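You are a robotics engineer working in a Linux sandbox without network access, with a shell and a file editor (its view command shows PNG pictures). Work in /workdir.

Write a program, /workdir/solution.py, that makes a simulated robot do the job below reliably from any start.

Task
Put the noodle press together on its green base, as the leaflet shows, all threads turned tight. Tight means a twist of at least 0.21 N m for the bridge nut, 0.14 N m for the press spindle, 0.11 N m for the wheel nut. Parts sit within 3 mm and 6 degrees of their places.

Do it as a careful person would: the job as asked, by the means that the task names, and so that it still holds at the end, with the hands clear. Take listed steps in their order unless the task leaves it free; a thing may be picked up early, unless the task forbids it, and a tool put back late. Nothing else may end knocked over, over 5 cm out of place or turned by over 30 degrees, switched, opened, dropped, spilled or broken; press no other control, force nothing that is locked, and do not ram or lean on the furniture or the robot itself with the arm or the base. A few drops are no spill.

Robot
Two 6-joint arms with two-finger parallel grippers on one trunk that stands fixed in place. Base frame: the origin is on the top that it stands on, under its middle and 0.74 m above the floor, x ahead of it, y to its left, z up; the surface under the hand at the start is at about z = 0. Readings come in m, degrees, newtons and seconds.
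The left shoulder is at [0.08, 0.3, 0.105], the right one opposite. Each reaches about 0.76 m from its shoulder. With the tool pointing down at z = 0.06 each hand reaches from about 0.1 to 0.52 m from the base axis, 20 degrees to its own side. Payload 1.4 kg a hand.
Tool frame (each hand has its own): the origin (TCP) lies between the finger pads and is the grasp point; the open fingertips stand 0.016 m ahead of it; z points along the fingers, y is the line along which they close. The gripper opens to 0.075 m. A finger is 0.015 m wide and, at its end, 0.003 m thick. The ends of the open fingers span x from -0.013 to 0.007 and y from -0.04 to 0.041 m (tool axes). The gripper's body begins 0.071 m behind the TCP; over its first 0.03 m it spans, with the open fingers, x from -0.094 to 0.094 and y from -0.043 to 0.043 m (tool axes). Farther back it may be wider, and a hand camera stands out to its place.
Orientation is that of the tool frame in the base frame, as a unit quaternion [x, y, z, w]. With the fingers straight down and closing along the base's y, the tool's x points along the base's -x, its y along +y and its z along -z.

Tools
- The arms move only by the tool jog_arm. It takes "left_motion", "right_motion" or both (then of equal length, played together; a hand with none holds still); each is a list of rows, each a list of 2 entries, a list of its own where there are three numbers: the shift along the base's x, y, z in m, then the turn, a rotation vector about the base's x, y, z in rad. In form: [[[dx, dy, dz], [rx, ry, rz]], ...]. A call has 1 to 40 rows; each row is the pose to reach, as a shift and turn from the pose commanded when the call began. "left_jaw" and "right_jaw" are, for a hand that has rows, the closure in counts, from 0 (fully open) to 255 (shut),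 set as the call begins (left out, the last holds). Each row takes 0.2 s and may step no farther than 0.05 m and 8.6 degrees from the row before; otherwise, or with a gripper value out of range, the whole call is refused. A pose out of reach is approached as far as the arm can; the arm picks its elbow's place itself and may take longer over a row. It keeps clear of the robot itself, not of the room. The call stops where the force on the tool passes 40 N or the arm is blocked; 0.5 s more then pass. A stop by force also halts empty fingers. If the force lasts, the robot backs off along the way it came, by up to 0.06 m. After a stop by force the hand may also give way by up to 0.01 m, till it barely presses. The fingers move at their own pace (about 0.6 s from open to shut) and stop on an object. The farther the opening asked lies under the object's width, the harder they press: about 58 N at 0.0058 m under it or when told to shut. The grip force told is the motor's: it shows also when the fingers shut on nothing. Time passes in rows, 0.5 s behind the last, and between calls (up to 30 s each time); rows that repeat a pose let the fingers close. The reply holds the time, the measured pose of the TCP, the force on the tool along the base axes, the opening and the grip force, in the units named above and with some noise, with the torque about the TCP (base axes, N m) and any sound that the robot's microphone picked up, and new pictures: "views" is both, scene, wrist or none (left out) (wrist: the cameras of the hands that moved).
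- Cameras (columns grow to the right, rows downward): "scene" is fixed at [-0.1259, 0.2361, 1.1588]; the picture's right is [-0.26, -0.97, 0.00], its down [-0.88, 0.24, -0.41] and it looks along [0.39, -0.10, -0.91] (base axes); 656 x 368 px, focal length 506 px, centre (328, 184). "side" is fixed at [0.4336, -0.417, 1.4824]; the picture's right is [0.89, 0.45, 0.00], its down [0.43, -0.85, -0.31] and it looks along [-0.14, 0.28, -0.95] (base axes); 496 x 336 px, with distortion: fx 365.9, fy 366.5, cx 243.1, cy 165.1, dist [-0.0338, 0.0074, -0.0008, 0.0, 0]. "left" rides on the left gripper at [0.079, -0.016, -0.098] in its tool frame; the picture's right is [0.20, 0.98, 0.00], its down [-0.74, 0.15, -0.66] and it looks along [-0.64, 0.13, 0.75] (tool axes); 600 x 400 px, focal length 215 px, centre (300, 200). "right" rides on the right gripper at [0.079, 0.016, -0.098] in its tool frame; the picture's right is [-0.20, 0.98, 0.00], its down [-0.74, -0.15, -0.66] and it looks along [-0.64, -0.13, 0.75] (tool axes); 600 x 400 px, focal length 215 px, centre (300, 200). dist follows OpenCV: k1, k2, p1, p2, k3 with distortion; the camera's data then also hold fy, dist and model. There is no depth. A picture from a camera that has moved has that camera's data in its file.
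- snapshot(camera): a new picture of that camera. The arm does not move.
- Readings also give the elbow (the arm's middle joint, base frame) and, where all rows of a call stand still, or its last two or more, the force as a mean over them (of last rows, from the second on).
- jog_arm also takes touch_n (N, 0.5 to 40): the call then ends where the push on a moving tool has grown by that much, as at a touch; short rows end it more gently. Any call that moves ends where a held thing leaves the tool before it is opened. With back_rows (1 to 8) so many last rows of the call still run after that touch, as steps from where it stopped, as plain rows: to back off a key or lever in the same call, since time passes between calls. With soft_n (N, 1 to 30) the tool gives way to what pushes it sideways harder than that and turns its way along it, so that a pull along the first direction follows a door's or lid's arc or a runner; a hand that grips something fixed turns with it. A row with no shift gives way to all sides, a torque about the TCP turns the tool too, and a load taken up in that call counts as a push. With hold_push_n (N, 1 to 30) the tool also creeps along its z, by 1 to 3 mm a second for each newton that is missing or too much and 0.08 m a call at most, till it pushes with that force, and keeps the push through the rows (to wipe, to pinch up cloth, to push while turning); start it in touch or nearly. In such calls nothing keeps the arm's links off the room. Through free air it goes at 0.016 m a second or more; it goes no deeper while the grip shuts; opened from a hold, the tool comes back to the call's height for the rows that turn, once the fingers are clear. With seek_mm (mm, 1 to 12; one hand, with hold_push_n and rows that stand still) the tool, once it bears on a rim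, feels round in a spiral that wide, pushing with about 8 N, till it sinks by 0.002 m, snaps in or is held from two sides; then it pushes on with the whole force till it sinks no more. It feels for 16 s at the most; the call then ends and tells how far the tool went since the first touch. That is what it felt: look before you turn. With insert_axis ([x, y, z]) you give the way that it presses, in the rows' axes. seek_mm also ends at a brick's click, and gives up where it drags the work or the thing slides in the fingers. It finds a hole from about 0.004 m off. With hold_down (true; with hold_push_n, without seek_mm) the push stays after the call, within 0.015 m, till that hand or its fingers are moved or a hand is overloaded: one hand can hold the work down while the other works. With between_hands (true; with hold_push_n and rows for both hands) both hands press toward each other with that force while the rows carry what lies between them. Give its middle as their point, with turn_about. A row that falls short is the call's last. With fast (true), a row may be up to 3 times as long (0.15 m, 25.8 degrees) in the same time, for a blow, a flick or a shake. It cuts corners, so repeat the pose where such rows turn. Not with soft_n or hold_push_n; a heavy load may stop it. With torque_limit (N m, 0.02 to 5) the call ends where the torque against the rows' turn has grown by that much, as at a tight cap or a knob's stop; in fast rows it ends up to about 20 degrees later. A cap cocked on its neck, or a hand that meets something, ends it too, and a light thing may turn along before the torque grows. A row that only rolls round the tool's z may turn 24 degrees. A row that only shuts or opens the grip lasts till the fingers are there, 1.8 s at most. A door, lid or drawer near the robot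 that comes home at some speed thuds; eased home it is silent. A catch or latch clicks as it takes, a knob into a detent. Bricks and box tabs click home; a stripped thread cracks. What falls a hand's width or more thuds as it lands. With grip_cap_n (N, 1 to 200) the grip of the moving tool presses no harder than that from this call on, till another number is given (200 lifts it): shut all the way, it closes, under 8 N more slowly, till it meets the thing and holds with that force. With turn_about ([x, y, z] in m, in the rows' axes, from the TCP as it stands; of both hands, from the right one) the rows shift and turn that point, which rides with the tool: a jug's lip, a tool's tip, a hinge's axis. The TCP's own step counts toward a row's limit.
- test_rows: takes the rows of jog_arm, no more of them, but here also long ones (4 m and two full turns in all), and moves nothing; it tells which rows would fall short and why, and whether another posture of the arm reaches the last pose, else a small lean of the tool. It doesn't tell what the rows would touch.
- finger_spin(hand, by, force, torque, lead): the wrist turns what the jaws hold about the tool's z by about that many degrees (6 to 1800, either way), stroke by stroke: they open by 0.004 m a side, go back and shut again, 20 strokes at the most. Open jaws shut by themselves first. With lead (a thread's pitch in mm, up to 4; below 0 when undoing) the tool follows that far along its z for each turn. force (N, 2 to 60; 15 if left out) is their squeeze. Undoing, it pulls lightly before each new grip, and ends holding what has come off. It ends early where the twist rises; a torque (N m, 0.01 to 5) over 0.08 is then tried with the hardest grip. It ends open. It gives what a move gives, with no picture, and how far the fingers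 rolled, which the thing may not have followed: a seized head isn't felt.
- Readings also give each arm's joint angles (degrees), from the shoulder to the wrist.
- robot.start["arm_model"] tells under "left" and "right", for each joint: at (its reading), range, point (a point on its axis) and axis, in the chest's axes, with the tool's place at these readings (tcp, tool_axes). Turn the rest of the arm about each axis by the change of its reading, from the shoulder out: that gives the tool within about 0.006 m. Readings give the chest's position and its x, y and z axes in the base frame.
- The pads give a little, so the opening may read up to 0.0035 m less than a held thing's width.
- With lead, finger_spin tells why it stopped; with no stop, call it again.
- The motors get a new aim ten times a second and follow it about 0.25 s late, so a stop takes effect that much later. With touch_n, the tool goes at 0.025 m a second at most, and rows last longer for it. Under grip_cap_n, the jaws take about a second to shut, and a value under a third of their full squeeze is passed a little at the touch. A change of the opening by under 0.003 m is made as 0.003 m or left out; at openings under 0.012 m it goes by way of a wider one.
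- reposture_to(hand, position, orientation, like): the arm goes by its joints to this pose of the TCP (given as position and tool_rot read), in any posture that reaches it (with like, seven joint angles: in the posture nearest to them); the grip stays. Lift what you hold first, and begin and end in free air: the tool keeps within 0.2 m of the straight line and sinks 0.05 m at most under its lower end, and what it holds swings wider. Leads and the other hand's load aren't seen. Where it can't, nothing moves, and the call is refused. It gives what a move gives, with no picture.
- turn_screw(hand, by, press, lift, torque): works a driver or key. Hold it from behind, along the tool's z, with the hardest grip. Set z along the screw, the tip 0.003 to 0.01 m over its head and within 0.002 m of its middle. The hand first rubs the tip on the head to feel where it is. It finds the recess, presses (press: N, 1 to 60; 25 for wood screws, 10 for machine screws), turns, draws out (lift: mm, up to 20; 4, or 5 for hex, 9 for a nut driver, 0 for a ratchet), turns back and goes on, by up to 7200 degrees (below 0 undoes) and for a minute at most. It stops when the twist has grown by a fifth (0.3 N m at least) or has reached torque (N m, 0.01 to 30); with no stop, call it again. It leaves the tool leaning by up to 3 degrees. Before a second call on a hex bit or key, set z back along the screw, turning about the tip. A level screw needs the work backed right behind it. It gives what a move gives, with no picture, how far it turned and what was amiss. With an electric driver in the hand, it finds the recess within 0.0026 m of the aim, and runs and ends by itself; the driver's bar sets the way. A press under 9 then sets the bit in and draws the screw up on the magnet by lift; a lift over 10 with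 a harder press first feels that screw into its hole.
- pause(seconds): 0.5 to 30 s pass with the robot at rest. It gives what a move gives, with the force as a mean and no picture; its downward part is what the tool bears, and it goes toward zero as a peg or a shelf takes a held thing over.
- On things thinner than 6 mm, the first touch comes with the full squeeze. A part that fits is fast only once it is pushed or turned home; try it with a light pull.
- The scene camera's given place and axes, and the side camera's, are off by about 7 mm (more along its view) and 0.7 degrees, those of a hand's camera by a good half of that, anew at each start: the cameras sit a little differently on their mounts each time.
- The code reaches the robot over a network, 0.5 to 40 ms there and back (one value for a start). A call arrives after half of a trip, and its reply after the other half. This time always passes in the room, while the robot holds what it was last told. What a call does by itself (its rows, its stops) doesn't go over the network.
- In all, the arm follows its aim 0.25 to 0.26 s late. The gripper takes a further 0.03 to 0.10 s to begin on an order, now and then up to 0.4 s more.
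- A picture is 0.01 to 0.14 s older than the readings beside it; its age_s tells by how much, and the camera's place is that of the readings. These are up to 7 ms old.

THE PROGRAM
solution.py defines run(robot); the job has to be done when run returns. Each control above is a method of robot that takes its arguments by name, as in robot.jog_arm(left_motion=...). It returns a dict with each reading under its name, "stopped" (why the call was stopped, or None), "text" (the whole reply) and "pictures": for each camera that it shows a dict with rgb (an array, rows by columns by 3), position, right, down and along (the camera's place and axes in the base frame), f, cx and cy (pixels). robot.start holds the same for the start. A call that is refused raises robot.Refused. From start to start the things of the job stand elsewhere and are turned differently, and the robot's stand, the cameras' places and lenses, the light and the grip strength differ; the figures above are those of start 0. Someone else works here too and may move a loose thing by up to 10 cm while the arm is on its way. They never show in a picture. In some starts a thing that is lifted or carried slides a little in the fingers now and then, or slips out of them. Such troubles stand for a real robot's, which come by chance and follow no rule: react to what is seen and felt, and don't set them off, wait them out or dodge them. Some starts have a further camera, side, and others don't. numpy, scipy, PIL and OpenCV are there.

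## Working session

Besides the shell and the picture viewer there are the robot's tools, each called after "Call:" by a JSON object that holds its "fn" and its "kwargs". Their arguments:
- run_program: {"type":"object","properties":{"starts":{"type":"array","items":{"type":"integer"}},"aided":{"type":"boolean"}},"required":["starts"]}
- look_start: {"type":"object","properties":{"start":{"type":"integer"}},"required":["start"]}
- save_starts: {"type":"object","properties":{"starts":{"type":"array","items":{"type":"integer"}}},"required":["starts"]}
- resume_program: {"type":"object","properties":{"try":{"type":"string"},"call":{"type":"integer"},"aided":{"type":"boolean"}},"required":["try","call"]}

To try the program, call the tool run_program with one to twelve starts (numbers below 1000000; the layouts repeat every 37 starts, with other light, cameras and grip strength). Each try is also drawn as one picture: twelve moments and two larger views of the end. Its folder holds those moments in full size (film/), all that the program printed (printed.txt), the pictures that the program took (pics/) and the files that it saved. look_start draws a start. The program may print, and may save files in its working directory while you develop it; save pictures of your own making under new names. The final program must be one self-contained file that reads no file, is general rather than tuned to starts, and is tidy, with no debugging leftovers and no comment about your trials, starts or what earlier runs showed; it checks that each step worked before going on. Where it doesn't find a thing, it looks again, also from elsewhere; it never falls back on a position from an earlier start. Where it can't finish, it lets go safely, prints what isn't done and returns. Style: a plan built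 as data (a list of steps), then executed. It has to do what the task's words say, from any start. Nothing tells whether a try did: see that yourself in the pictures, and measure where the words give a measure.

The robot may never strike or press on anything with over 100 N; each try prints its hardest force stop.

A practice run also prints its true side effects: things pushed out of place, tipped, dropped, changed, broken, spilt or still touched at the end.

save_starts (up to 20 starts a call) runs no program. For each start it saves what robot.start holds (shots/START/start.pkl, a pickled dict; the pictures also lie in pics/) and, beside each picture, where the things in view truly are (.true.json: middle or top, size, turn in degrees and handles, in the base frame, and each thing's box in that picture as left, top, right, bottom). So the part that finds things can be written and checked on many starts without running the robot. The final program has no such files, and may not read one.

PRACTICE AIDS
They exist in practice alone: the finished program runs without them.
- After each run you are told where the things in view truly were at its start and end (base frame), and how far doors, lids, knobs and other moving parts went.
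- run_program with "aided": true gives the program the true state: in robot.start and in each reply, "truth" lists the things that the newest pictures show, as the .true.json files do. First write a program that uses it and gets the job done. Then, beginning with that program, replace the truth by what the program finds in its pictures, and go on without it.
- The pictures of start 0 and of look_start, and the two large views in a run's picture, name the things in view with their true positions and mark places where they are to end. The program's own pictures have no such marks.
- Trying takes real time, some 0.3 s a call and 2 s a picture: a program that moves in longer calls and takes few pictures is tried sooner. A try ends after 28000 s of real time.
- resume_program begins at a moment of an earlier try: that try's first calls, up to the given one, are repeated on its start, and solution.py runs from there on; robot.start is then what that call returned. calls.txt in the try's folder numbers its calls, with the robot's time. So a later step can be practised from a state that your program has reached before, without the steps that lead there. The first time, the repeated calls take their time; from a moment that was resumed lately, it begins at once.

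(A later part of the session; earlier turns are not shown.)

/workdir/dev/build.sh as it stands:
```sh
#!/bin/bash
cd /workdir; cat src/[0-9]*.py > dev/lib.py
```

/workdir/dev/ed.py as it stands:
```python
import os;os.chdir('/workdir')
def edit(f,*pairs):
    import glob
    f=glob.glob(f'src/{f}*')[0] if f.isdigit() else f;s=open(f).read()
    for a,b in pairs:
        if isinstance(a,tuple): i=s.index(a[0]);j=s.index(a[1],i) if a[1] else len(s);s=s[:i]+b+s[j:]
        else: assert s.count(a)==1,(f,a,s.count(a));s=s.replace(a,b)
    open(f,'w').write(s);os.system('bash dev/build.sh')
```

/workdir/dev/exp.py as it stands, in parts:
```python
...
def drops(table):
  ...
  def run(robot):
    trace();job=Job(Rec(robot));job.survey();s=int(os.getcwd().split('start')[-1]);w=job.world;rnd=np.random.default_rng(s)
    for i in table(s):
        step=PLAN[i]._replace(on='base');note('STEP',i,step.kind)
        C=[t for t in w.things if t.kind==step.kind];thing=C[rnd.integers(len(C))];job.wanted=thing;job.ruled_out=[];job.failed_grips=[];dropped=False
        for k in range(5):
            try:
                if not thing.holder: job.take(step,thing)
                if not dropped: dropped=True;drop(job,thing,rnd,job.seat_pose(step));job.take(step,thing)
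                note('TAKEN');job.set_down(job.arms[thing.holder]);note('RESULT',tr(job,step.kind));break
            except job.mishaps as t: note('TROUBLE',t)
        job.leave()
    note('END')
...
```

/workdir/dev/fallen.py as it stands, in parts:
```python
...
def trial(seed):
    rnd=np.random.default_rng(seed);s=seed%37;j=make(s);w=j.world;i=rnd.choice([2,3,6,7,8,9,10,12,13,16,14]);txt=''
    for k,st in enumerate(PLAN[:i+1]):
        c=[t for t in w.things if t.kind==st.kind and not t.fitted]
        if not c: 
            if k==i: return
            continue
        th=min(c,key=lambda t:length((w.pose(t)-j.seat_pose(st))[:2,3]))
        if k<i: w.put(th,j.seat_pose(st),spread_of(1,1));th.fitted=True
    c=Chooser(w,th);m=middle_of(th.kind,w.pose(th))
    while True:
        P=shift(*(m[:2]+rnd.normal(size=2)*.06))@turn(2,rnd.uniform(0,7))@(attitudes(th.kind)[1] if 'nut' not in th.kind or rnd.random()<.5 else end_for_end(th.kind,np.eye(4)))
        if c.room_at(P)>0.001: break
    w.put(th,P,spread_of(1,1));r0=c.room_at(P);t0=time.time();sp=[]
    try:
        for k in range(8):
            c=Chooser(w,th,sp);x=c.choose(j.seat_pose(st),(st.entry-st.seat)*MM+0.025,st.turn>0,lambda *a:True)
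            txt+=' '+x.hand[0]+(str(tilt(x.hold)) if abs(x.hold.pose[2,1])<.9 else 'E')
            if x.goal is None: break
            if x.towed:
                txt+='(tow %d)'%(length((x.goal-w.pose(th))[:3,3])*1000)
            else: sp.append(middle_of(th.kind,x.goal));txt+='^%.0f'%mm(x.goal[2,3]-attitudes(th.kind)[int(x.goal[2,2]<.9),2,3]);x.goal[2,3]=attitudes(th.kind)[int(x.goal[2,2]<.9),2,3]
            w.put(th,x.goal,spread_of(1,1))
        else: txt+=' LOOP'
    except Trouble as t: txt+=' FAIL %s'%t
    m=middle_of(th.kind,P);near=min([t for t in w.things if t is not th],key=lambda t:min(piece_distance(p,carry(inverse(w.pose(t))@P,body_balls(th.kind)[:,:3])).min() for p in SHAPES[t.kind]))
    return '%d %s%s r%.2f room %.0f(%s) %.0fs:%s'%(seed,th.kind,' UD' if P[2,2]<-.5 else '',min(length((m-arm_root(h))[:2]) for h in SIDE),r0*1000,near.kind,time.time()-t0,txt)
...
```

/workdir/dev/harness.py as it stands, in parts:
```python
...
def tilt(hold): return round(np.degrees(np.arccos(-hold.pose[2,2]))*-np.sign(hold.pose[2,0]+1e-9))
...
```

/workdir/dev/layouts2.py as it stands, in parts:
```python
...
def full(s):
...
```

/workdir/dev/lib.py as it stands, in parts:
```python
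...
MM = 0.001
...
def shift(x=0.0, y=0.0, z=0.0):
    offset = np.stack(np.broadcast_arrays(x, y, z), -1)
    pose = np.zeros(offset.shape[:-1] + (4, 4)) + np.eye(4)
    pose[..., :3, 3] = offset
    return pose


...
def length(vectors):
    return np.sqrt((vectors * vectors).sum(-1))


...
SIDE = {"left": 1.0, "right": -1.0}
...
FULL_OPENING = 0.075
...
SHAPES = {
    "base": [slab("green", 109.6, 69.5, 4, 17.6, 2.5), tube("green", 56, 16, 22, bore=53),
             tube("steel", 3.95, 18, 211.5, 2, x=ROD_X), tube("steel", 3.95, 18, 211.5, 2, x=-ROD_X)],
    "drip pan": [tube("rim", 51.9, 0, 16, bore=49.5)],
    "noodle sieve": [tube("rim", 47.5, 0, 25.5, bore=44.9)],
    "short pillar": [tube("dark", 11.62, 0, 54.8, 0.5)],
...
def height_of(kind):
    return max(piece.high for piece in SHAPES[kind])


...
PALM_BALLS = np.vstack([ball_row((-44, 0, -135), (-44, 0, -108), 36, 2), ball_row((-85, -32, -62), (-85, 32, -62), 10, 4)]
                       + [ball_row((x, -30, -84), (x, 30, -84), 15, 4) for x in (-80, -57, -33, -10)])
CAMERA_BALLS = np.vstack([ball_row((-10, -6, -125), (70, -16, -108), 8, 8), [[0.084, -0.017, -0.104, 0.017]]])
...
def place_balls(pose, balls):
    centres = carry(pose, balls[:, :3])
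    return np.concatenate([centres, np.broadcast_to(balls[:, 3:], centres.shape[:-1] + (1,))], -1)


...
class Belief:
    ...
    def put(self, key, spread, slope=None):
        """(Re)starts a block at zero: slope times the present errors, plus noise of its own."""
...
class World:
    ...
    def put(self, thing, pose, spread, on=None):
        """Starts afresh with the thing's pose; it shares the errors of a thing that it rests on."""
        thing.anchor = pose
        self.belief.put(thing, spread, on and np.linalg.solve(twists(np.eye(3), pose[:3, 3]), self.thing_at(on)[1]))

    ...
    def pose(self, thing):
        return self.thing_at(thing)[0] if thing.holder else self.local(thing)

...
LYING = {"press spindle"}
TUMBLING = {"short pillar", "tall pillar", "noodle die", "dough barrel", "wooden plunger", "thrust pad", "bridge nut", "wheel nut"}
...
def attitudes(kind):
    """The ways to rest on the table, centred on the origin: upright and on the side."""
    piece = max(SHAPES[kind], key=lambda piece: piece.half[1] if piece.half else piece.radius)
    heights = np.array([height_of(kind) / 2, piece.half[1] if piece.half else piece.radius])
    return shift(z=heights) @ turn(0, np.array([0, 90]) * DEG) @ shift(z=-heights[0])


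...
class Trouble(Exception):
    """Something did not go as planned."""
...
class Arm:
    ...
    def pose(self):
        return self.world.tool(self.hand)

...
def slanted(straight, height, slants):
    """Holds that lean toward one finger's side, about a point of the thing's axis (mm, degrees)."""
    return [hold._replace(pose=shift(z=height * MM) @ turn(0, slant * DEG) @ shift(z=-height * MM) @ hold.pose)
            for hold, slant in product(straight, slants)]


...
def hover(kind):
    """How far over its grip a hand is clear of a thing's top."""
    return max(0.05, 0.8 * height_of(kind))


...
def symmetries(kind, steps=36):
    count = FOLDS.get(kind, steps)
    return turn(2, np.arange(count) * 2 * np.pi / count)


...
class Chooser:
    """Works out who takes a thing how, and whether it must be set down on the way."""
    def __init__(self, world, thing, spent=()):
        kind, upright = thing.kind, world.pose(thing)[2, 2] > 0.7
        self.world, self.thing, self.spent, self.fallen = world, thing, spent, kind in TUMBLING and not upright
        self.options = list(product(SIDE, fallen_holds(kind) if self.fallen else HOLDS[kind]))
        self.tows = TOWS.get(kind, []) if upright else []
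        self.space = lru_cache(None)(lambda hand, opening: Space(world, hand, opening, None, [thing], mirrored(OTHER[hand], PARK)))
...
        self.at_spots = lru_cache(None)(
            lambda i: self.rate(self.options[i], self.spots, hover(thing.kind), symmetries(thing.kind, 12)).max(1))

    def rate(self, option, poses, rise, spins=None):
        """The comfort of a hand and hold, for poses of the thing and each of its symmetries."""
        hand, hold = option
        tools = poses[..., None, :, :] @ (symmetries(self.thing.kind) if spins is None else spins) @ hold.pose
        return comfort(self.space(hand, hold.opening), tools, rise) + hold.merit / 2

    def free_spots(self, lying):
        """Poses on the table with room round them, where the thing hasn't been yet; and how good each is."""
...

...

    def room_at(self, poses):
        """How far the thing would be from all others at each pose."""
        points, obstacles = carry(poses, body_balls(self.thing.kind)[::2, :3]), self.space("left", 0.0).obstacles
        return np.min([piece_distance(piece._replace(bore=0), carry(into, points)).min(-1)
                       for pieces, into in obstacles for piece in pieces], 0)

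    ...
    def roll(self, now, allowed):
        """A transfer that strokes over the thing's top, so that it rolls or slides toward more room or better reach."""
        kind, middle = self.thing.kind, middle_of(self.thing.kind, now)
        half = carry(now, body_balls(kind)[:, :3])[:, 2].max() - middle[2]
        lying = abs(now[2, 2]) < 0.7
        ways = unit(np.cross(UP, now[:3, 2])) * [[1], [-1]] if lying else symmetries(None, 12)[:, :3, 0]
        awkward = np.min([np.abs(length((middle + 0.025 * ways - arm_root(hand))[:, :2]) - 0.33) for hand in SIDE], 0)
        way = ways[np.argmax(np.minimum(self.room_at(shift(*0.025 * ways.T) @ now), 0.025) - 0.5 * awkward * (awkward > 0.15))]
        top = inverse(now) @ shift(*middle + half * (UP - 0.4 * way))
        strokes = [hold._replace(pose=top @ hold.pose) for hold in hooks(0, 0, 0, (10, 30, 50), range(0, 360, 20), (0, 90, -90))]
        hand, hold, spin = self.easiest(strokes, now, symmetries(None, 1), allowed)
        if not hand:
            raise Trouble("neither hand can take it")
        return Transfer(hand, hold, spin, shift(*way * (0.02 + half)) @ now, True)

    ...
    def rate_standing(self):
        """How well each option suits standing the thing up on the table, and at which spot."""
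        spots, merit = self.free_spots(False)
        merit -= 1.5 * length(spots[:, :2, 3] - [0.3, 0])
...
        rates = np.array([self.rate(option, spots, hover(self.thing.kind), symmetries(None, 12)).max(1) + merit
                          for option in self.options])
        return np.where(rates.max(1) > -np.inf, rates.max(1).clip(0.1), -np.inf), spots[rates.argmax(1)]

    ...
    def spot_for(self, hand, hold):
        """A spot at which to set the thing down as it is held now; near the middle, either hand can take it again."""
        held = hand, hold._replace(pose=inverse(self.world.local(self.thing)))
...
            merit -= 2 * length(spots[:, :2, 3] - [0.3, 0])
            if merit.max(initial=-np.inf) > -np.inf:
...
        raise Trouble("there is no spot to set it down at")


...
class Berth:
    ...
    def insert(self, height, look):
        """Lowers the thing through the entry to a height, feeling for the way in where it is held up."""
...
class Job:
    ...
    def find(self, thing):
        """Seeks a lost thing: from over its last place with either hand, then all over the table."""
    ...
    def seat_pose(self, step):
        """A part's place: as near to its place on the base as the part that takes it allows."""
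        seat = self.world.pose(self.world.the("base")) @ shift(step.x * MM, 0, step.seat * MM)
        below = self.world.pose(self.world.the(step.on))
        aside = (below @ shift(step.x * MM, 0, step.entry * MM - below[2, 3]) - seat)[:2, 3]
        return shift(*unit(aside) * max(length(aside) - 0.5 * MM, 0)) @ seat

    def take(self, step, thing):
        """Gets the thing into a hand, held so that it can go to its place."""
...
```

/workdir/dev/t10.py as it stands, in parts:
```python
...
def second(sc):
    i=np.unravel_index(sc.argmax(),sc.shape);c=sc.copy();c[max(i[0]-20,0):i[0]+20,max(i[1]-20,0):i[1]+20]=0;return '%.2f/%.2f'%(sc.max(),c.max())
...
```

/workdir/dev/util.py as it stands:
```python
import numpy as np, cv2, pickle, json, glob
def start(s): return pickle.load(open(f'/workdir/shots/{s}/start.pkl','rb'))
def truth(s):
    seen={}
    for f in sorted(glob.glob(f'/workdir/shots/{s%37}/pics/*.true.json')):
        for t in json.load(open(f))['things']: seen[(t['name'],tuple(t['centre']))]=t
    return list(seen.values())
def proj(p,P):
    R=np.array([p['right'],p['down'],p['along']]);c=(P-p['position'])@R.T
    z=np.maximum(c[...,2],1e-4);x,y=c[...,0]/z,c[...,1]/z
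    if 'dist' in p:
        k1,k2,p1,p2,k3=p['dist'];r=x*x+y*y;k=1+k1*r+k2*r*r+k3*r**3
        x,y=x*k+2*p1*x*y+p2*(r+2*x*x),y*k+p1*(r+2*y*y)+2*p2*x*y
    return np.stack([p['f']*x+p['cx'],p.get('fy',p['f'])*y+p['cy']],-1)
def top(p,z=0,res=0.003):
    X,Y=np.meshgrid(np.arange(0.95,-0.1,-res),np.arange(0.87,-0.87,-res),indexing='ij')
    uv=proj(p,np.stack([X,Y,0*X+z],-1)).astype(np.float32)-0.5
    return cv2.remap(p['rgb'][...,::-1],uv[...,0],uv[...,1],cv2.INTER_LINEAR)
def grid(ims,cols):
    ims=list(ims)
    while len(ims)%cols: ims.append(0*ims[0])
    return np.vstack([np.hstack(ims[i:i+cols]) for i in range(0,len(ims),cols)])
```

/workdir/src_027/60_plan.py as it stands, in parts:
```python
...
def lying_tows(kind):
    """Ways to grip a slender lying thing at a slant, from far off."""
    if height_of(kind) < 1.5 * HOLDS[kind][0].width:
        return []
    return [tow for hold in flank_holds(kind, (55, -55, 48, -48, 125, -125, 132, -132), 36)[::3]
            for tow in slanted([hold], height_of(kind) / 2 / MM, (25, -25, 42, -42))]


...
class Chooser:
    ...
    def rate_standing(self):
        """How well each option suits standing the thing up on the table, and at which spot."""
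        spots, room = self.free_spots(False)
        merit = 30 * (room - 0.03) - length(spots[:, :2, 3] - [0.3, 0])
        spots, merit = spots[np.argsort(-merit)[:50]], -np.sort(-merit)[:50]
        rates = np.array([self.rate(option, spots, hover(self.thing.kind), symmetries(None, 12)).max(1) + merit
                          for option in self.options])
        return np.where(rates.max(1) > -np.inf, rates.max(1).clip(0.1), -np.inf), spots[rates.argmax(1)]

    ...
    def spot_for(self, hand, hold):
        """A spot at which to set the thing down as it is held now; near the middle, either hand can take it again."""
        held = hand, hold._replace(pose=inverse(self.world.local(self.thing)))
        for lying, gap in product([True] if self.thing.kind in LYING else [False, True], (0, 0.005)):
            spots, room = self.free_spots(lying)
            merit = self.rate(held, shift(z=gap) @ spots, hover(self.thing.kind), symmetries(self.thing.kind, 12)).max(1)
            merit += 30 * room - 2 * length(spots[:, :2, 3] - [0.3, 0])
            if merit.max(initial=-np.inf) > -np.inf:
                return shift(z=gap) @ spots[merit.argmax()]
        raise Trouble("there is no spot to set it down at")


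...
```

```bash
cd /workdir/dev; export OMP_NUM_THREADS=1; cat > e1.py <<'E'
from ed import edit
edit('60',
('@ now), 0.08) - 0.5','@ now), 0.025) - 0.5'),
(('''        """How well each option suits standing''','''        spots, merit = self.free_spots(False)'''),'''        """How well each option suits standing the thing up on the table, and at which spot."""
'''),
(('''        spots, merit = spots[np.argsort(-merit)[:50]]''','''        rates = np.array([self.rate(option, spots, hover'''),'''        spots, merit = self.raised(spots[np.argsort(-merit)[:50]], -np.sort(-merit)[:50])
'''),
('''    def room_at(self, poses):''','''    def raised(self, spots, merits):
        """Adds spots just above the table, as a hand that leans far can't bring a squat thing all the way down."""
        squat = self.thing.kind in TUMBLING and height_of(self.thing.kind) < 0.025
        gaps = (0, 0.008, 0.016) if squat and (self.fallen or self.thing.holder) else [0]
        return np.vstack([shift(z=gap) @ spots for gap in gaps]), np.concatenate([merits - 60 * gap for gap in gaps])

    def room_at(self, poses):'''),
('self.spots, self.merits = self.free_spots(self.fallen or kind in LYING)','self.spots, self.merits = self.raised(*self.free_spots(self.fallen or kind in LYING))'),
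(('''        for lying, gap in product(''','''        raise Trouble("there is no spot to set it down at")'''),'''        for lying in [True] if self.thing.kind in LYING else [False, True]:
            spots, merit = self.raised(*self.free_spots(lying))
            merit += self.rate(held, spots, hover(self.thing.kind), symmetries(self.thing.kind, 12)).max(1)
            merit -= 2 * length(spots[:, :2, 3] - [0.3, 0])
            if merit.max(initial=-np.inf) > -np.inf:
                return spots[merit.argmax()]
'''))
edit('dev/fallen.py',("x.goal[2,3]*=x.goal[2,2]<.9","txt+='^%.0f'%mm(x.goal[2,3]-attitudes(th.kind)[int(x.goal[2,2]<.9),2,3]);x.goal[2,3]=attitudes(th.kind)[int(x.goal[2,2]<.9),2,3]"))
E
python e1.py; time timeout 300 python fallen.py 'range(0,24)' all
```

```text
1 tall pillar r0.46 room 43(leaflet) 4s: r-120^0 r58^0 r45
2 wheel nut UD r0.34 room 85(wooden block) 24s: r-132^16 l124^16 l124^16 l124^16 l124^16 r-42^16 l42
3 bridge nut r0.22 room 107(foot plate) 14s: r90^16 r-90^16 r-42^16 l42
4 bridge nut UD r0.37 room 2(base) 33s: l-130(tow 29) r-132^16 l124^16 l124^16 l124^16 l124^16 l124^16 r-42^16 LOOP
5 bridge nut r0.36 room 117(base) 36s: r90^16 r90^16 r90^16 r58^16 r-120^16 r-90^16 l124^16 l124^16 LOOP
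6 thrust pad r0.51 room 161(press spindle) 43s: rE^16 r-90^16 r-90^16 r-90^16 r-90^16 r-90^16 r-90^16 r-90^16 LOOP
7 press spindle r0.27 room 85(wheel nut) 0s: r75
8 bridge nut UD r0.47 room 44(base) 16s: r-132^16 l124^16 l124^16 l124^16 r-42^16 l46
9 thrust pad r0.15 room 64(bridge nut) 46s: rE^16 r90^16 r-90^16 l138^16 r-90^16 r90^16 r-90^16 r-90^16 LOOP
10 bridge nut UD r0.29 room 141(wheel nut) 37s: r-132^16 r-90^16 r-90^16 r-90^16 r-90^16 r-90^16 r-90^16 r-90^16 LOOP
11 short pillar r0.26 room 11(bridge nut) 4s: r-90^0 r-42^0 l61
12 tall pillar r0.48 room 25(leaflet) 3s: l124^0 r58^0 l45
13 wheel nut r0.33 room 110(base) 36s: r90^16 r90^16 r90^16 r58^16 r90^16 r58^16 r58^16 l124^16 LOOP
14 short pillar r0.45 room 134(wooden block) 3s: r90^0 r58^0 r61
15 press spindle r0.59 room 83(wheel nut) 3s: r99(tow 32) r99(tow 32) r132^0 r75
16 tall pillar r0.42 room 50(bridge nut) 1s: r58^0 r45
17 bridge nut r0.30 room 79(wheel nut) 10s: l-90^16 l-42^16 l42
18 wheel nut UD r0.48 room 73(leaflet) 33s: r-132^16 r-90^16 r-90^16 r-120^16 r-120^16 r58^16 r58^16 l124^16 LOOP
19 tall pillar r0.35 room 40(bridge nut) 1s: r58^0 r45
20 wheel nut r0.24 room 124(wooden block) 34s: r-90^16 r-90^16 r-120^16 r-120^16 r58^16 r90^16 r90^16 r90^16 LOOP
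21 wooden plunger r0.40 room 165(wooden block) 4s: r90^0 r58^0 l35
22 bridge nut r0.27 room 137(wheel nut) 37s: r-90^16 r-90^16 r-90^16 r-90^16 r-120^16 r-120^16 r-120^16 r-120^16 LOOP
23 short pillar r0.49 room 78(wooden block) 4s: rE^0 r58^0 l61
9 of 23 bad
real	3m42.206s
user	6m56.047s
sys	0m6.146s
```

```bash
cd /workdir/dev; export OMP_NUM_THREADS=1; cat > e1.py <<'E'
from ed import edit
edit('60',
(('    def raised(self','    def room_at'),'''    def raised(self, option, spots):
        """Where to let go over spots of one attitude: a hand that leans far can't bring a squat thing all the way down."""
        tools = spots.reshape(-1, 1, 4, 4)[:1] @ symmetries(None) @ option[1].pose
        balls = place_balls(tools, np.vstack([PALM_BALLS, CAMERA_BALLS]))
        lowest = (balls[..., 2] - balls[..., 3]).min(-1).max(initial=-np.inf)
        squat = self.thing.kind in TUMBLING and height_of(self.thing.kind) < 0.025
        return shift(z=np.clip(0.008 - lowest, 0, 0.018 if squat else 0.003)) @ spots

    def rate_spots(self, option, spots):
        return self.rate(option, spots, hover(self.thing.kind), symmetries(self.thing.kind, 12)).max(1)

    def rate_leaving(self, option, spots):
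        """How well a hand and hold suit leaving the thing at each spot."""
        raised = self.raised(option, spots)
        return self.rate_spots(option, raised) - 60 * (raised - spots)[:, 2, 3]

'''),
(('        self.spots, self.merits =','\n    def rate(self'),'''        self.spots, self.merits = self.free_spots(self.fallen or kind in LYING)
        self.leaving = lru_cache(None)(lambda i: self.rate_leaving(self.options[i], self.spots))
        self.taking = lru_cache(None)(lambda i: self.rate_spots(self.options[i], self.spots))
'''),
('first = self.by_spots(take)','first, second = self.by_spots(take, self.leaving), self.by_spots(put, self.taking)'),
('np.max(list(self.by_spots(put).values()), 0)','np.max(list(second.values()), 0)'),
('''                    best, spot = max(first, key=lambda i: first[i][total.argmax()]), self.spots[total.argmax()]
''','''                    best = max(first, key=lambda i: first[i][total.argmax()])
                    spot = self.raised(self.options[best], self.spots[total.argmax()])
'''),
(('''        spots, merit = self.raised(spots[np.argsort''','''        """For the three best'''),'''        spots, merit = spots[np.argsort(-merit)[:50]], -np.sort(-merit)[:50]
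        rates = np.array([self.rate_leaving(option, spots) + merit for option in self.options])
        ends = [self.raised(option, spot) for option, spot in zip(self.options, spots[rates.argmax(1)])]
        return np.where(rates.max(1) > -np.inf, rates.max(1).clip(0.1), -np.inf), ends

    def by_spots(self, rates, at_spots):
'''),
('np.minimum(self.at_spots(i),','np.minimum(at_spots(i),'),
(('''            spots, merit = self.raised(*self.free_spots(lying))''','''        raise Trouble("there is no spot to set it down at")'''),'''            spots, merit = self.free_spots(lying)
            merit += self.rate_leaving(held, spots) - 2 * length(spots[:, :2, 3] - [0.3, 0])
            if merit.max(initial=-np.inf) > -np.inf:
                return self.raised(held, spots[merit.argmax()])
'''))
E
python e1.py; time timeout 400 python fallen.py 'range(0,40)' all
```

```text
1 tall pillar r0.46 room 43(leaflet) 4s: r-120^0 r58^0 r45
2 wheel nut UD r0.34 room 85(wooden block) 15s: r-132^12 l-56^0 l-56^0 l-56^0 l-56^0 l-56^0 l-56^0 l-56^0 LOOP
3 bridge nut r0.22 room 107(foot plate) 4s: r-90^0 r-42^14 l42
4 bridge nut UD r0.37 room 2(base) 24s: l-130(tow 29) r-132^10 l-90^0 l-90^0 r-90^0 r-90^0 r-90^0 r-90^0 LOOP
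5 bridge nut r0.36 room 117(base) 14s: r90^0 r-90^0 r-90^0 r-90^0 r-90^0 r-90^0 r-90^0 r-90^0 LOOP
6 thrust pad r0.51 room 161(press spindle) 15s: rE^0 r-90^0 r-56^0 r-56^0 r-56^0 r-56^0 r-56^0 r-56^0 LOOP
7 press spindle r0.27 room 85(wheel nut) 0s: r75
8 bridge nut UD r0.47 room 44(base) 2s: r-132^10 r-42^14 l46
9 thrust pad r0.15 room 64(bridge nut) 19s: rE^0 r-90^0 r-90^0 r-90^0 r-56^0 r-56^0 r-56^0 r-56^0 LOOP
10 bridge nut UD r0.29 room 141(wheel nut) 14s: r-132^10 r-90^0 r-90^0 r-90^0 r-90^0 r-90^0 r-90^0 r-90^0 LOOP
11 short pillar r0.26 room 11(bridge nut) 4s: r-90^0 r-42^0 l61
12 tall pillar r0.48 room 25(leaflet) 3s: l124^0 r58^0 l45
13 wheel nut r0.33 room 110(base) 15s: r90^0 r-90^0 r-56^0 r-56^0 r-56^0 r-56^0 r-56^0 r-56^0 LOOP
14 short pillar r0.45 room 134(wooden block) 4s: r90^0 r58^0 r61
15 press spindle r0.59 room 83(wheel nut) 3s: r99(tow 32) r99(tow 32) r132^0 r75
16 tall pillar r0.42 room 50(bridge nut) 1s: r58^0 r45
17 bridge nut r0.30 room 79(wheel nut) 6s: l-90^0 l-90^0 r-42^14 l42
18 wheel nut UD r0.48 room 73(leaflet) 15s: r-132^12 r-90^0 r-90^0 r-56^0 r-56^0 r-56^0 r-56^0 r-56^0 LOOP
19 tall pillar r0.35 room 40(bridge nut) 2s: r58^0 r45
20 wheel nut r0.24 room 124(wooden block) 17s: r-90^0 r-56^0 r-56^0 r-56^0 r-56^0 r-56^0 r-56^0 r-56^0 LOOP
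21 wooden plunger r0.40 room 165(wooden block) 4s: r90^0 r58^0 l35
22 bridge nut r0.27 room 137(wheel nut) 15s: r-90^0 r-90^0 r-90^0 r-90^0 r-90^0 r-90^0 r-90^0 r-90^0 LOOP
23 short pillar r0.49 room 78(wooden block) 4s: rE^0 r58^0 l61
24 thrust pad r0.38 room 79(bridge nut) 14s: r-56^0 r-56^0 r-56^0 r-56^0 r-56^0 r-56^0 r-56^0 r-56^0 LOOP
25 tall pillar r0.44 room 10(leaflet) 4s: r124^0 l58^0 r45
26 wheel nut UD r0.31 room 64(base) 2s: r-132^12 l-42^14 l42
27 short pillar r0.37 room 64(base) 4s: l90^0 l58^0 l61
28 bridge nut r0.46 room 11(leaflet) 20s: rE^0 r-90^0 r-90^0 r-90^0 r-90^0 r-90^0 r-90^0 r-90^0 LOOP
29 press spindle r0.43 room 61(wooden block) 2s: r105^0 r65
30 short pillar r0.34 room 26(thrust pad) 1s: r-42^0 r61
31 tall pillar r0.35 room 32(wooden block) 2s: l-42^0 l45
32 wheel nut UD r0.43 room 17(wooden block) 13s: r-132^12 r-90^0 r-56^0 r-56^0 r-56^0 r-56^0 r-56^0 r-56^0 LOOP
33 wheel nut r0.17 room 90(foot plate) 19s: r-90^0 r-90^0 r-90^0 r-90^0 r-90^0 r-90^0 r-90^0 r-56^0 LOOP
34 short pillar r0.42 room 18(press spindle) 4s: r90^0 r58^0 r61
35 short pillar r0.51 room 41(press spindle) 1s: r-42^0 r61
36 thrust pad r0.30 room 100(base) 13s: r-90^0 r-56^0 r-56^0 r-56^0 r-56^0 r-56^0 r-56^0 r-56^0 LOOP
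37 short pillar r0.25 room 97(mast foot) 6s: l-90^0 l58^0 l61
38 dough barrel r0.21 room 70(base) 2s: r48^0 r30
39 press spindle r0.48 room 7(leaflet) 2s: l120^0 l65
15 of 39 bad
real	2m39.261s
user	4m45.756s
sys	0m27.508s
```

```bash
cd /workdir/dev; export OMP_NUM_THREADS=1; cat > e1.py <<'E'
from ed import edit
edit('60',('if min(take[best], put[best]) < 1.5:','if min(take[best], put[best]) < min(1.5, take.max() - 0.2, put.max() - 0.2):'))
E
python e1.py; time timeout 560 python fallen.py 'range(0,130)'
```

```text
2 wheel nut UD r0.34 room 85(wooden block) 12s: r-132^12 l-56^0 l-56^0 l-56^0 l-56^0 l-56^0 l-56^0 l-56^0 LOOP
4 bridge nut UD r0.37 room 2(base) 19s: l-130(tow 29) r-132^10 l-90^0 l-90^0 r-90^0 r-90^0 r-90^0 r-90^0 LOOP
5 bridge nut r0.36 room 117(base) 11s: r90^0 r-90^0 r-90^0 r-90^0 r-90^0 r-90^0 r-90^0 r-90^0 LOOP
6 thrust pad r0.51 room 161(press spindle) 12s: rE^0 r-90^0 r-56^0 r-56^0 r-56^0 r-56^0 r-56^0 r-56^0 LOOP
9 thrust pad r0.15 room 64(bridge nut) 17s: rE^0 r-90^0 r-90^0 r-90^0 r-56^0 r-56^0 r-56^0 r-56^0 LOOP
10 bridge nut UD r0.29 room 141(wheel nut) 14s: r-132^10 r-90^0 r-90^0 r-90^0 r-90^0 r-90^0 r-90^0 r-90^0 LOOP
13 wheel nut r0.33 room 110(base) 14s: r90^0 r-90^0 r-56^0 r-56^0 r-56^0 r-56^0 r-56^0 r-56^0 LOOP
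18 wheel nut UD r0.48 room 73(leaflet) 14s: r-132^12 r-90^0 r-90^0 r-56^0 r-56^0 r-56^0 r-56^0 r-56^0 LOOP
20 wheel nut r0.24 room 124(wooden block) 18s: r-90^0 r-56^0 r-56^0 r-56^0 r-56^0 r-56^0 r-56^0 r-56^0 LOOP
22 bridge nut r0.27 room 137(wheel nut) 15s: r-90^0 r-90^0 r-90^0 r-90^0 r-90^0 r-90^0 r-90^0 r-90^0 LOOP
24 thrust pad r0.38 room 79(bridge nut) 15s: r-56^0 r-56^0 r-56^0 r-56^0 r-56^0 r-56^0 r-56^0 r-56^0 LOOP
28 bridge nut r0.46 room 11(leaflet) 20s: rE^0 r-90^0 r-90^0 r-90^0 r-90^0 r-90^0 r-90^0 r-90^0 LOOP
32 wheel nut UD r0.43 room 17(wooden block) 13s: r-132^12 r-90^0 r-56^0 r-56^0 r-56^0 r-56^0 r-56^0 r-56^0 LOOP
33 wheel nut r0.17 room 90(foot plate) 20s: r-90^0 r-90^0 r-90^0 r-90^0 r-90^0 r-90^0 r-90^0 r-56^0 LOOP
36 thrust pad r0.30 room 100(base) 16s: r-90^0 r-56^0 r-56^0 r-56^0 r-56^0 r-56^0 r-56^0 r-56^0 LOOP
50 bridge nut r0.24 room 139(press spindle) 15s: r90^0 r-90^0 r-90^0 r-90^0 r-90^0 r-90^0 r-90^0 r-90^0 LOOP
51 thrust pad r0.41 room 6(tall pillar) 18s: r90^0 r-56^0 r-56^0 r-56^0 r-56^0 r-56^0 r-56^0 r-56^0 LOOP
53 bridge nut r0.12 room 64(foot plate) 17s: r58^0 r-90^0 r-90^0 r-90^0 r-90^0 r-90^0 r-90^0 r-90^0 LOOP
59 bridge nut r0.37 room 14(wooden block) 12s: r-81(tow 33) r90^0 r-90^0 r-90^0 r-90^0 r-90^0 r-90^0 r-90^0 LOOP
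61 thrust pad r0.37 room 36(bridge nut) 13s: r-56^0 r-56^0 r-56^0 r-56^0 r-56^0 r-56^0 r-56^0 r-56^0 LOOP
62 thrust pad r0.43 room 42(wheel nut) 14s: r90^0 r-90^0 r-56^0 r-56^0 r-56^0 r-56^0 r-56^0 r-90^0 LOOP
67 bridge nut UD r0.59 room 101(wheel nut) 15s: r-132^10 r-90^0 r-90^0 r-90^0 r-90^0 r-90^0 r-90^0 r-90^0 LOOP
70 bridge nut UD r0.15 room 32(foot plate) 15s: r-132^10 r-90^0 r-90^0 r-90^0 r-90^0 r-90^0 r-90^0 r-90^0 LOOP
73 wheel nut r0.47 room 11(wooden block) 1s: rE(tow 31) FAIL neither hand can take it
75 bridge nut UD r0.20 room 73(press spindle) 17s: r-132^10 r-90^0 r-90^0 r-90^0 r-90^0 r-90^0 r-90^0 r-90^0 LOOP
78 bridge nut r0.52 room 136(wheel nut) 15s: rE^0 rE^0 r90^0 r-56^0 r-56^0 r-90^0 r-90^0 r-90^0 LOOP
80 wheel nut UD r0.32 room 56(base) 21s: r-132^12 l-56^0 r-120^0 r-120^0 l124^0 l124^0 l124^0 l124^0 LOOP
82 bridge nut r0.54 room 10(leaflet) 17s: lE^0 r-42^0 r-56^0 r-56^0 r-56^0 r-56^0 r-56^0 r-56^0 LOOP
83 bridge nut r0.51 room 78(leaflet) 16s: r124^0 r-90^0 r-90^0 r-90^0 r-90^0 r-90^0 r-90^0 r-90^0 LOOP
84 bridge nut UD r0.35 room 53(bridge nut) 16s: r-132^10 r-90^0 r-90^0 r-90^0 r-90^0 r-90^0 r-90^0 r-90^0 LOOP
85 bridge nut UD r0.23 room 91(bridge nut) 12s: r-132^10 r-90^0 r-90^0 r-90^0 r-90^0 r-90^0 r-90^0 r-90^0 LOOP
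89 wheel nut UD r0.46 room 18(wooden block) 11s: r-132^12 r-90^0 r-90^0 r-56^0 r-56^0 r-56^0 r-56^0 r-56^0 LOOP
90 bridge nut UD r0.43 room 28(base) 13s: r-132^10 r-90^0 r-90^0 r-90^0 r-90^0 r-90^0 r-90^0 r-90^0 LOOP
92 thrust pad r0.17 room 100(press spindle) 18s: r90^0 r-90^0 r-90^0 r-56^0 r-56^0 r-56^0 r-56^0 r-56^0 LOOP
96 wheel nut UD r0.32 room 93(wooden block) 14s: r-132^12 r-90^0 r-90^0 r-56^0 r-56^0 r-56^0 r-56^0 r-56^0 LOOP
102 thrust pad r0.32 room 64(wooden block) 19s: r90^0 r-90^0 r-56^0 r-56^0 r-56^0 r-56^0 r-56^0 r-56^0 LOOP
104 bridge nut r0.15 room 77(base) 16s: r90^0 r-90^0 r-90^0 r-90^0 r-90^0 r-90^0 r-90^0 r-90^0 LOOP
118 thrust pad r0.61 room 119(leaflet) 18s: r138^0 r90^0 l-56^0 l-56^0 l-56^0 l-56^0 l-56^0 l-56^0 LOOP
119 thrust pad r0.63 room 22(bridge nut) 6s: r130(tow 29) r130(tow 29) r130(tow 29) r130(tow 29) r130(tow 29) r130(tow 29) r130(tow 29) r130(tow 29) LOOP
122 wheel nut UD r0.49 room 38(base) 17s: r-132^12 l-56^0 l-56^0 r-90^0 r-56^0 r-56^0 r-56^0 r-56^0 LOOP
124 wheel nut UD r0.49 room 114(leaflet) 12s: r-132^12 r-90^0 r-56^0 r-56^0 r-56^0 r-56^0 r-56^0 r-56^0 LOOP
125 thrust pad r0.28 room 86(tall pillar) 16s: r124^0 r-56^0 r-56^0 r-56^0 r-56^0 r-56^0 r-56^0 r-56^0 LOOP
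128 bridge nut UD r0.41 room 18(base) 12s: l-132^10 l-120^0 l-90^0 l-90^0 l-90^0 l-90^0 l-90^0 l-90^0 LOOP
43 of 129 bad
real	7m13.483s
user	13m1.662s
sys	1m11.710s
```

```bash
cd /workdir/dev; export OMP_NUM_THREADS=1; time timeout 570 python plans.py | cut -c1-260
```

```text
14 | press spindle:r97(tow 32)r132r75
15 | short pillar:r61(e0.3)
19 | press spindle:r-71(e0.0)(tow 32)r65(e0.0)
21 | press spindle:r75(r0.14)
27 | press bridge:l50(e0.1) | press spindle:l-90(tow 32)r132l65 | hand wheel:l-58(e0.0)(tow 119)l-46(e0.0)(tow 120)l42
28 | press spindle:l-66(tow 32)l81(e0.0)(tow 32)l81(e0.0)(tow 32)l-73(tow 32)l-69(e0.0)(tow 32)l-69(tow 32) LOOP
31 | press bridge:l44(e0.4)(tow 119)l40 | bridge nut:r-20(r0.09)l42
30 | short pillar:r61(e0.5)
33 | wheel nut:r42(r0.12)
35 | press spindle:r55(e0.5)
34 | wheel nut:r0(r0.10)r42
real	1m52.763s
user	3m25.486s
sys	0m11.078s
```

```bash
cd /workdir/dev; export OMP_NUM_THREADS=1; cat > e1.py <<'E'
from ed import edit
edit('60',
('def flank_holds(kind):','def flank_holds(kind, tilts=(48, -42, 58, -56, 138, -132, 124, -120, 90, -90), play=12):'),
('product((48, -42, 58, -56, 138, -132, 124, -120, 90, -90), (0.5, 0.25, 0.75)','product(tilts, (0.5, 0.25, 0.75)'),
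('min(width + 0.012, FULL_OPENING)','min(width + play * MM, FULL_OPENING)'),
('HOLDS = {','''def lying_tows(kind):
    """Ways to grip a slender lying thing at a slant, from far off."""
    if height_of(kind) < 1.5 * HOLDS[kind][0].width or SHAPES[kind][0].bore:
        return []
    return [tow for hold in flank_holds(kind, (55, -55, 48, -48, 125, -125, 132, -132), 36)[::3]
            for tow in slanted([hold], height_of(kind) / 2 / MM, (25, -25, 42, -42))]


HOLDS = {'''),('if upright else []','if upright else lying_tows(kind)'))
E
python e1.py; cat > t2.py <<'E'
from fallen import *
old=Chooser.by_spots
def bs(s,r,f):
    o=old(s,r,f);print({s.options[i][0][0]+str(tilt(s.options[i][1])):(round(r[i],2),round(f(i).max(),2)) for i in o});return o
Chooser.by_spots=bs
print(trial(24))
E
python t2.py | sed 's/np.float64//g' | tail -5; python plans.py 14 19 27 28
```

```text
{'r-56': ((2.97), (2.98)), 'r-90': ((2.93), (2.93)), 'r-42': ((2.83), (2.84))}
{'l48': ((2.26), (-inf)), 'l-42': ((0.95), (2.84)), 'r48': ((2.26), (-inf)), 'r-42': ((1.14), (2.84))}
{'r-56': ((2.97), (2.98)), 'r-90': ((2.93), (2.93)), 'r-42': ((2.84), (2.84))}
{'l48': ((2.26), (-inf)), 'l-42': ((0.95), (2.84)), 'r48': ((2.26), (-inf)), 'r-42': ((1.13), (2.84))}
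24 thrust pad r0.38 room 79(bridge nut) 13s: r-56^0 r-56^0 r-56^0 r-56^0 r-56^0 r-56^0 r-56^0 r-56^0 LOOP
14 | press spindle:r65(tow 120)r105r75
19 | press spindle:r-53(tow 120)r65
27 | press bridge:l50(e0.1) | press spindle:r115(tow 120)r105l65 | hand wheel:l-58(e0.0)(tow 119)l-46(e0.0)(tow 120)l42
28 | press spindle:l-59(tow 120)l-60l65
```

```bash
cd /workdir/dev; export OMP_NUM_THREADS=1; cat > e1.py <<'E'
from ed import edit
edit('60',
(('''            spot = ends[best]
''','''            (hand, hold), spin = self.options[best]'''),'''            weakest, spot = min(take[best], put[best]), ends[best]
            if weakest < min(1.5, take.max() - 0.3, put.max() - 0.3):
                best, spot = self.relay(take, put, weakest + 0.3) or (best, spot)
            if take[best] < 0 or (put[best] < 0 and spot is ends[best]):
                break
'''),
(('    def by_spots(self','    def spot_for'),'''    def relay(self, take, put, to_beat):
        """The option and spot for a change of grip, if its weakest part beats that rate."""
        first, second = self.by_spots(take, self.leaving), self.by_spots(put, self.taking)
        weakest = np.minimum(first.max(0), second.max(0))
        total = np.where(weakest > to_beat, first.max(0) + second.max(0) + weakest + self.merits, -np.inf)
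        if total.max(initial=-np.inf) == -np.inf:
            return None
        best = first[:, total.argmax()].argmax()
        return best, self.raised(self.options[best], self.spots[total.argmax()])

    def by_spots(self, rates, at_spots):
        """For the best options of each hand, how good a transfer is that has its other end at each spot."""
        table = np.full((len(rates), len(self.spots)), -np.inf)
        for hand in SIDE:
            for i in [i for i in np.argsort(-rates) if rates[i] > 0 and self.options[i][0] == hand][:4]:
                table[i] = 0.8 * np.minimum(at_spots(i), rates[i]) + 0.1 * (at_spots(i) + rates[i])
        return table

'''),(' or SHAPES[kind][0].bore:',':'))
E
python e1.py; time timeout 570 python fallen.py 'range(0,130)'
```

```text
73 wheel nut r0.47 room 11(wooden block) 1s: rE(tow 31) FAIL neither hand can take it
119 thrust pad r0.63 room 22(bridge nut) 5s: r130(tow 29) r130(tow 29) r130(tow 29) r130(tow 29) r130(tow 29) r130(tow 29) r130(tow 29) r130(tow 29) LOOP
2 of 129 bad
real	3m35.345s
user	6m33.214s
sys	0m29.539s
```

```bash
cd /workdir/dev; export OMP_NUM_THREADS=1; cat > e1.py <<'E'
from ed import edit
edit('60',
(('''            weakest, spot = min(''','''            (hand, hold), spin = self.options[best]'''),'''            weakest = min(take[best], put[best])
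            relay = weakest < min(1.5, take.max() - 0.3, put.max() - 0.3) and self.relay(take, put, weakest + 0.3)
            if weakest < 0 and not relay:
                break
            best, spot = relay or (best, ends[best])
'''))
edit('dev/exp.py',("job.failed_grips=[];","job.failed_grips=[];job.spent_spots=[];"),
("job.seat_pose(step));job.take(step,thing)\n","""job.seat_pose(step));job.find(thing);abs(w.pose(thing)[2,2])<.5 and rnd.random()<.5 and job.tow(thing,Chooser(w,thing).roll(w.pose(thing),job.allowed));job.take(step,thing)\n"""))
E
python e1.py; python plans.py | cut -c1-200; cd ..; cat > solution.py <<'E'
import sys; sys.path.insert(0,'/workdir/dev')
from exp import *
run=drops(lambda s:np.roll([6,7,12,2,16,8,9],s))
E
```

```text
14 | press spindle:r65(tow 120)r105r75
15 | short pillar:r61(e0.3)
19 | press spindle:r-53(tow 120)r65
21 | press spindle:r75(r0.14)
27 | press bridge:l50(e0.1) | press spindle:r115(tow 120)r105l75 | hand wheel:l-58(e0.0)(tow 119)l-46(e0.0)(tow 120)l42
28 | press spindle:l-59(tow 120)l-60r65
30 | short pillar:r61(e0.5)
31 | press bridge:l44(e0.4)(tow 119)l40 | bridge nut:r-20(r0.09)l42
33 | wheel nut:r42(r0.12)
35 | press spindle:r55(e0.5)
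34 | wheel nut:r0(r0.10)r42
```

Call:
{"fn": "run_program", "kwargs": {"starts": [10,11,12,13], "aided": true}}

```text
start 10: the program ran to its end; ended at 1994 s after 985 calls; force stops 0; side effects: none; picture: runs/028_start10/film.png
truly, at the start (base frame, m): drip pan middle [0.199, 0.136, 0.009], turned 21.0 degrees; noodle sieve middle [0.227, 0.311, 0.013], turned 2.0 degrees; barrel yoke middle [0.379, 0.204, 0.008], turned 63.0 degrees; noodle die middle [0.081, -0.157, 0.007], turned -167.0 degrees; dough barrel middle [0.557, -0.403, 0.03], turned 117.0 degrees; wooden plunger middle [0.494, -0.164, 0.04], turned 88.0 degrees; thrust pad middle [0.375, -0.473, 0.009], turned 9.0 degrees; press bridge middle [0.542, 0.339, 0.012], turned 58.0 degrees; short pillar middle [0.23, -0.54, 0.028], turned -17.0 degrees; tall pillar middle [0.433, -0.246, 0.05], turned -79.0 degrees; short pillar middle [0.513, 0.037, 0.028], turned -19.0 degrees; tall pillar middle [0.332, -0.205, 0.05], turned -97.0 degrees; hand wheel middle [0.157, 0.436, 0.006], turned -169.0 degrees; bridge nut middle [0.367, -0.364, 0.01], turned -52.0 degrees; bridge nut middle [0.342, -0.426, 0.01], turned -100.0 degrees; press spindle middle [0.521, -0.084, 0.013], turned -159.0 degrees
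truly, at the end (base frame, m): drip pan middle [0.199, 0.136, 0.009], turned 21.0 degrees; noodle sieve middle [0.227, 0.311, 0.013], turned 2.0 degrees; barrel yoke middle [0.379, 0.204, 0.008], turned 63.0 degrees; noodle die middle [0.081, -0.157, 0.007], turned -167.0 degrees; dough barrel middle [0.421, -0.28, 0.03], turned 159.0 degrees; wooden plunger middle [0.222, -0.16, 0.04], turned 40.0 degrees; thrust pad middle [0.221, -0.08, 0.009], turned 115.0 degrees; press bridge middle [0.542, 0.339, 0.012], turned 58.0 degrees; short pillar middle [0.23, -0.54, 0.028], turned -17.0 degrees; tall pillar middle [0.184, -0.038, 0.05], turned -46.0 degrees; short pillar middle [0.443, -0.038, 0.011], turned 2.0 degrees; tall pillar middle [0.332, -0.205, 0.05], turned -97.0 degrees; hand wheel middle [0.157, 0.436, 0.006], turned -169.0 degrees; bridge nut middle [0.367, -0.364, 0.01], turned -52.0 degrees; bridge nut middle [0.442, -0.384, 0.014], turned -13.0 degrees; press spindle middle [0.493, -0.019, 0.013], turned -59.0 degrees

start 11: the program ran to its end; ended at 1359 s after 735 calls; force stops 0; side effects: none; picture: runs/028_start11/film.png
truly, at the start (base frame, m): drip pan middle [0.259, 0.225, 0.009], turned 31.0 degrees; noodle sieve middle [0.196, 0.056, 0.013], turned 67.0 degrees; barrel yoke middle [0.455, 0.24, 0.008], turned -105.0 degrees; noodle die middle [0.182, -0.225, 0.007], turned 133.0 degrees; dough barrel middle [0.187, -0.121, 0.03], turned 131.0 degrees; wooden plunger middle [0.178, -0.401, 0.04], turned 158.0 degrees; thrust pad middle [0.448, -0.146, 0.009], turned -163.0 degrees; press bridge middle [0.194, 0.498, 0.012], turned 159.0 degrees; short pillar middle [0.495, 0.003, 0.028], turned -146.0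 degrees; tall pillar middle [0.517, -0.111, 0.05], turned -97.0 degrees; short pillar middle [0.239, -0.402, 0.028], turned -121.0 degrees; tall pillar middle [0.4, -0.234, 0.05], turned -98.0 degrees; hand wheel middle [0.369, 0.496, 0.006], turned 36.0 degrees; bridge nut middle [0.353, -0.186, 0.01], turned 68.0 degrees; bridge nut middle [0.296, -0.36, 0.01], turned 123.0 degrees; press spindle middle [0.606, -0.218, 0.013], turned 133.0 degrees
truly, at the end (base frame, m):

start 12: the program ran to its end; ended at 1021 s after 535 calls; force stops 0; side effects: none; picture: runs/028_start12/film.png
truly, at the start (base frame, m): drip pan middle [0.167, 0.419, 0.009], turned 119.0 degrees; noodle sieve middle [0.097, 0.576, 0.013], turned -24.0 degrees; barrel yoke middle [0.394, 0.511, 0.008], turned -101.0 degrees; noodle die middle [0.442, -0.259, 0.007], turned 105.0 degrees; dough barrel middle [0.203, 0.295, 0.03], turned 118.0 degrees; wooden plunger middle [0.591, -0.062, 0.04], turned 40.0 degrees; thrust pad middle [0.236, 0.211, 0.009], turned 113.0 degrees; press bridge middle [0.594, 0.56, 0.012], turned -166.0 degrees; short pillar middle [0.471, 0.248, 0.028], turned 108.0 degrees; tall pillar middle [0.437, 0.069, 0.05], turned -94.0 degrees; short pillar middle [0.39, -0.041, 0.028], turned 97.0 degrees; tall pillar middle [0.393, 0.062, 0.05], turned -78.0 degrees; hand wheel middle [0.432, 0.707, 0.006], turned -152.0 degrees; bridge nut middle [0.285, -0.027, 0.01], turned 67.0 degrees; bridge nut middle [0.175, 0.05, 0.01], turned 154.0 degrees; press spindle middle [0.262, -0.209, 0.013], turned -86.0 degrees
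truly, at the end (base frame, m): drip pan middle [0.167, 0.419, 0.009], turned 119.0 degrees; noodle sieve middle [0.097, 0.576, 0.013], turned -24.0 degrees; barrel yoke middle [0.394, 0.511, 0.008], turned -101.0 degrees; noodle die middle [0.442, -0.259, 0.007], turned 105.0 degrees; dough barrel middle [0.338, 0.079, 0.03], turned 50.0 degrees; wooden plunger middle [0.704, -0.008, 0.02], turned -122.0 degrees; thrust pad middle [0.22, 0.079, 0.009], turned -85.0 degrees; press bridge middle [0.594, 0.56, 0.012], turned -166.0 degrees; short pillar middle [0.338, -0.001, 0.028], turned 157.0 degrees; tall pillar middle [0.437, 0.069, 0.05], turned -94.0 degrees; short pillar middle [0.39, -0.041, 0.028], turned 97.0 degrees; tall pillar middle [0.219, -0.039, 0.05], turned 80.0 degrees; hand wheel middle [0.432, 0.707, 0.006], turned -152.0 degrees; bridge nut middle [0.285, -0.027, 0.01], turned 67.0 degrees; bridge nut middle [0.26, 0.039, 0.01], turned -155.0 degrees; press spindle middle [0.262, -0.209, 0.013], turned -86.0 degrees

start 13: the program ran to its end; ended at 1606 s after 795 calls; force stops 0; side effects: np plunger on the floor; picture: runs/028_start13/film.png
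truly, at the start (base frame, m): drip pan middle [0.181, 0.128, 0.009], turned -157.0 degrees; noodle sieve middle [0.265, 0.302, 0.013], turned 124.0 degrees; barrel yoke middle [0.427, 0.214, 0.008], turned -60.0 degrees; noodle die middle [0.371, -0.409, 0.007], turned -124.0 degrees; dough barrel middle [0.228, -0.107, 0.03], turned -4.0 degrees; wooden plunger middle [0.405, -0.502, 0.04], turned 35.0 degrees; thrust pad middle [0.135, -0.201, 0.009], turned -75.0 degrees; press bridge middle [0.543, 0.305, 0.012], turned 86.0 degrees; short pillar middle [0.249, -0.027, 0.028], turned -105.0 degrees; tall pillar middle [0.397, -0.27, 0.05], turned -104.0 degrees; short pillar middle [0.483, -0.011, 0.028], turned -167.0 degrees; tall pillar middle [0.356, -0.217, 0.05], turned -57.0 degrees; hand wheel middle [0.295, 0.465, 0.006], turned -174.0 degrees; bridge nut middle [0.279, -0.494, 0.01], turned -143.0 degrees; bridge nut middle [0.29, -0.43, 0.01], turned 81.0 degrees; press spindle middle [0.267, -0.275, 0.013], turned -37.0 degrees
truly, at the end (base frame, m):
```

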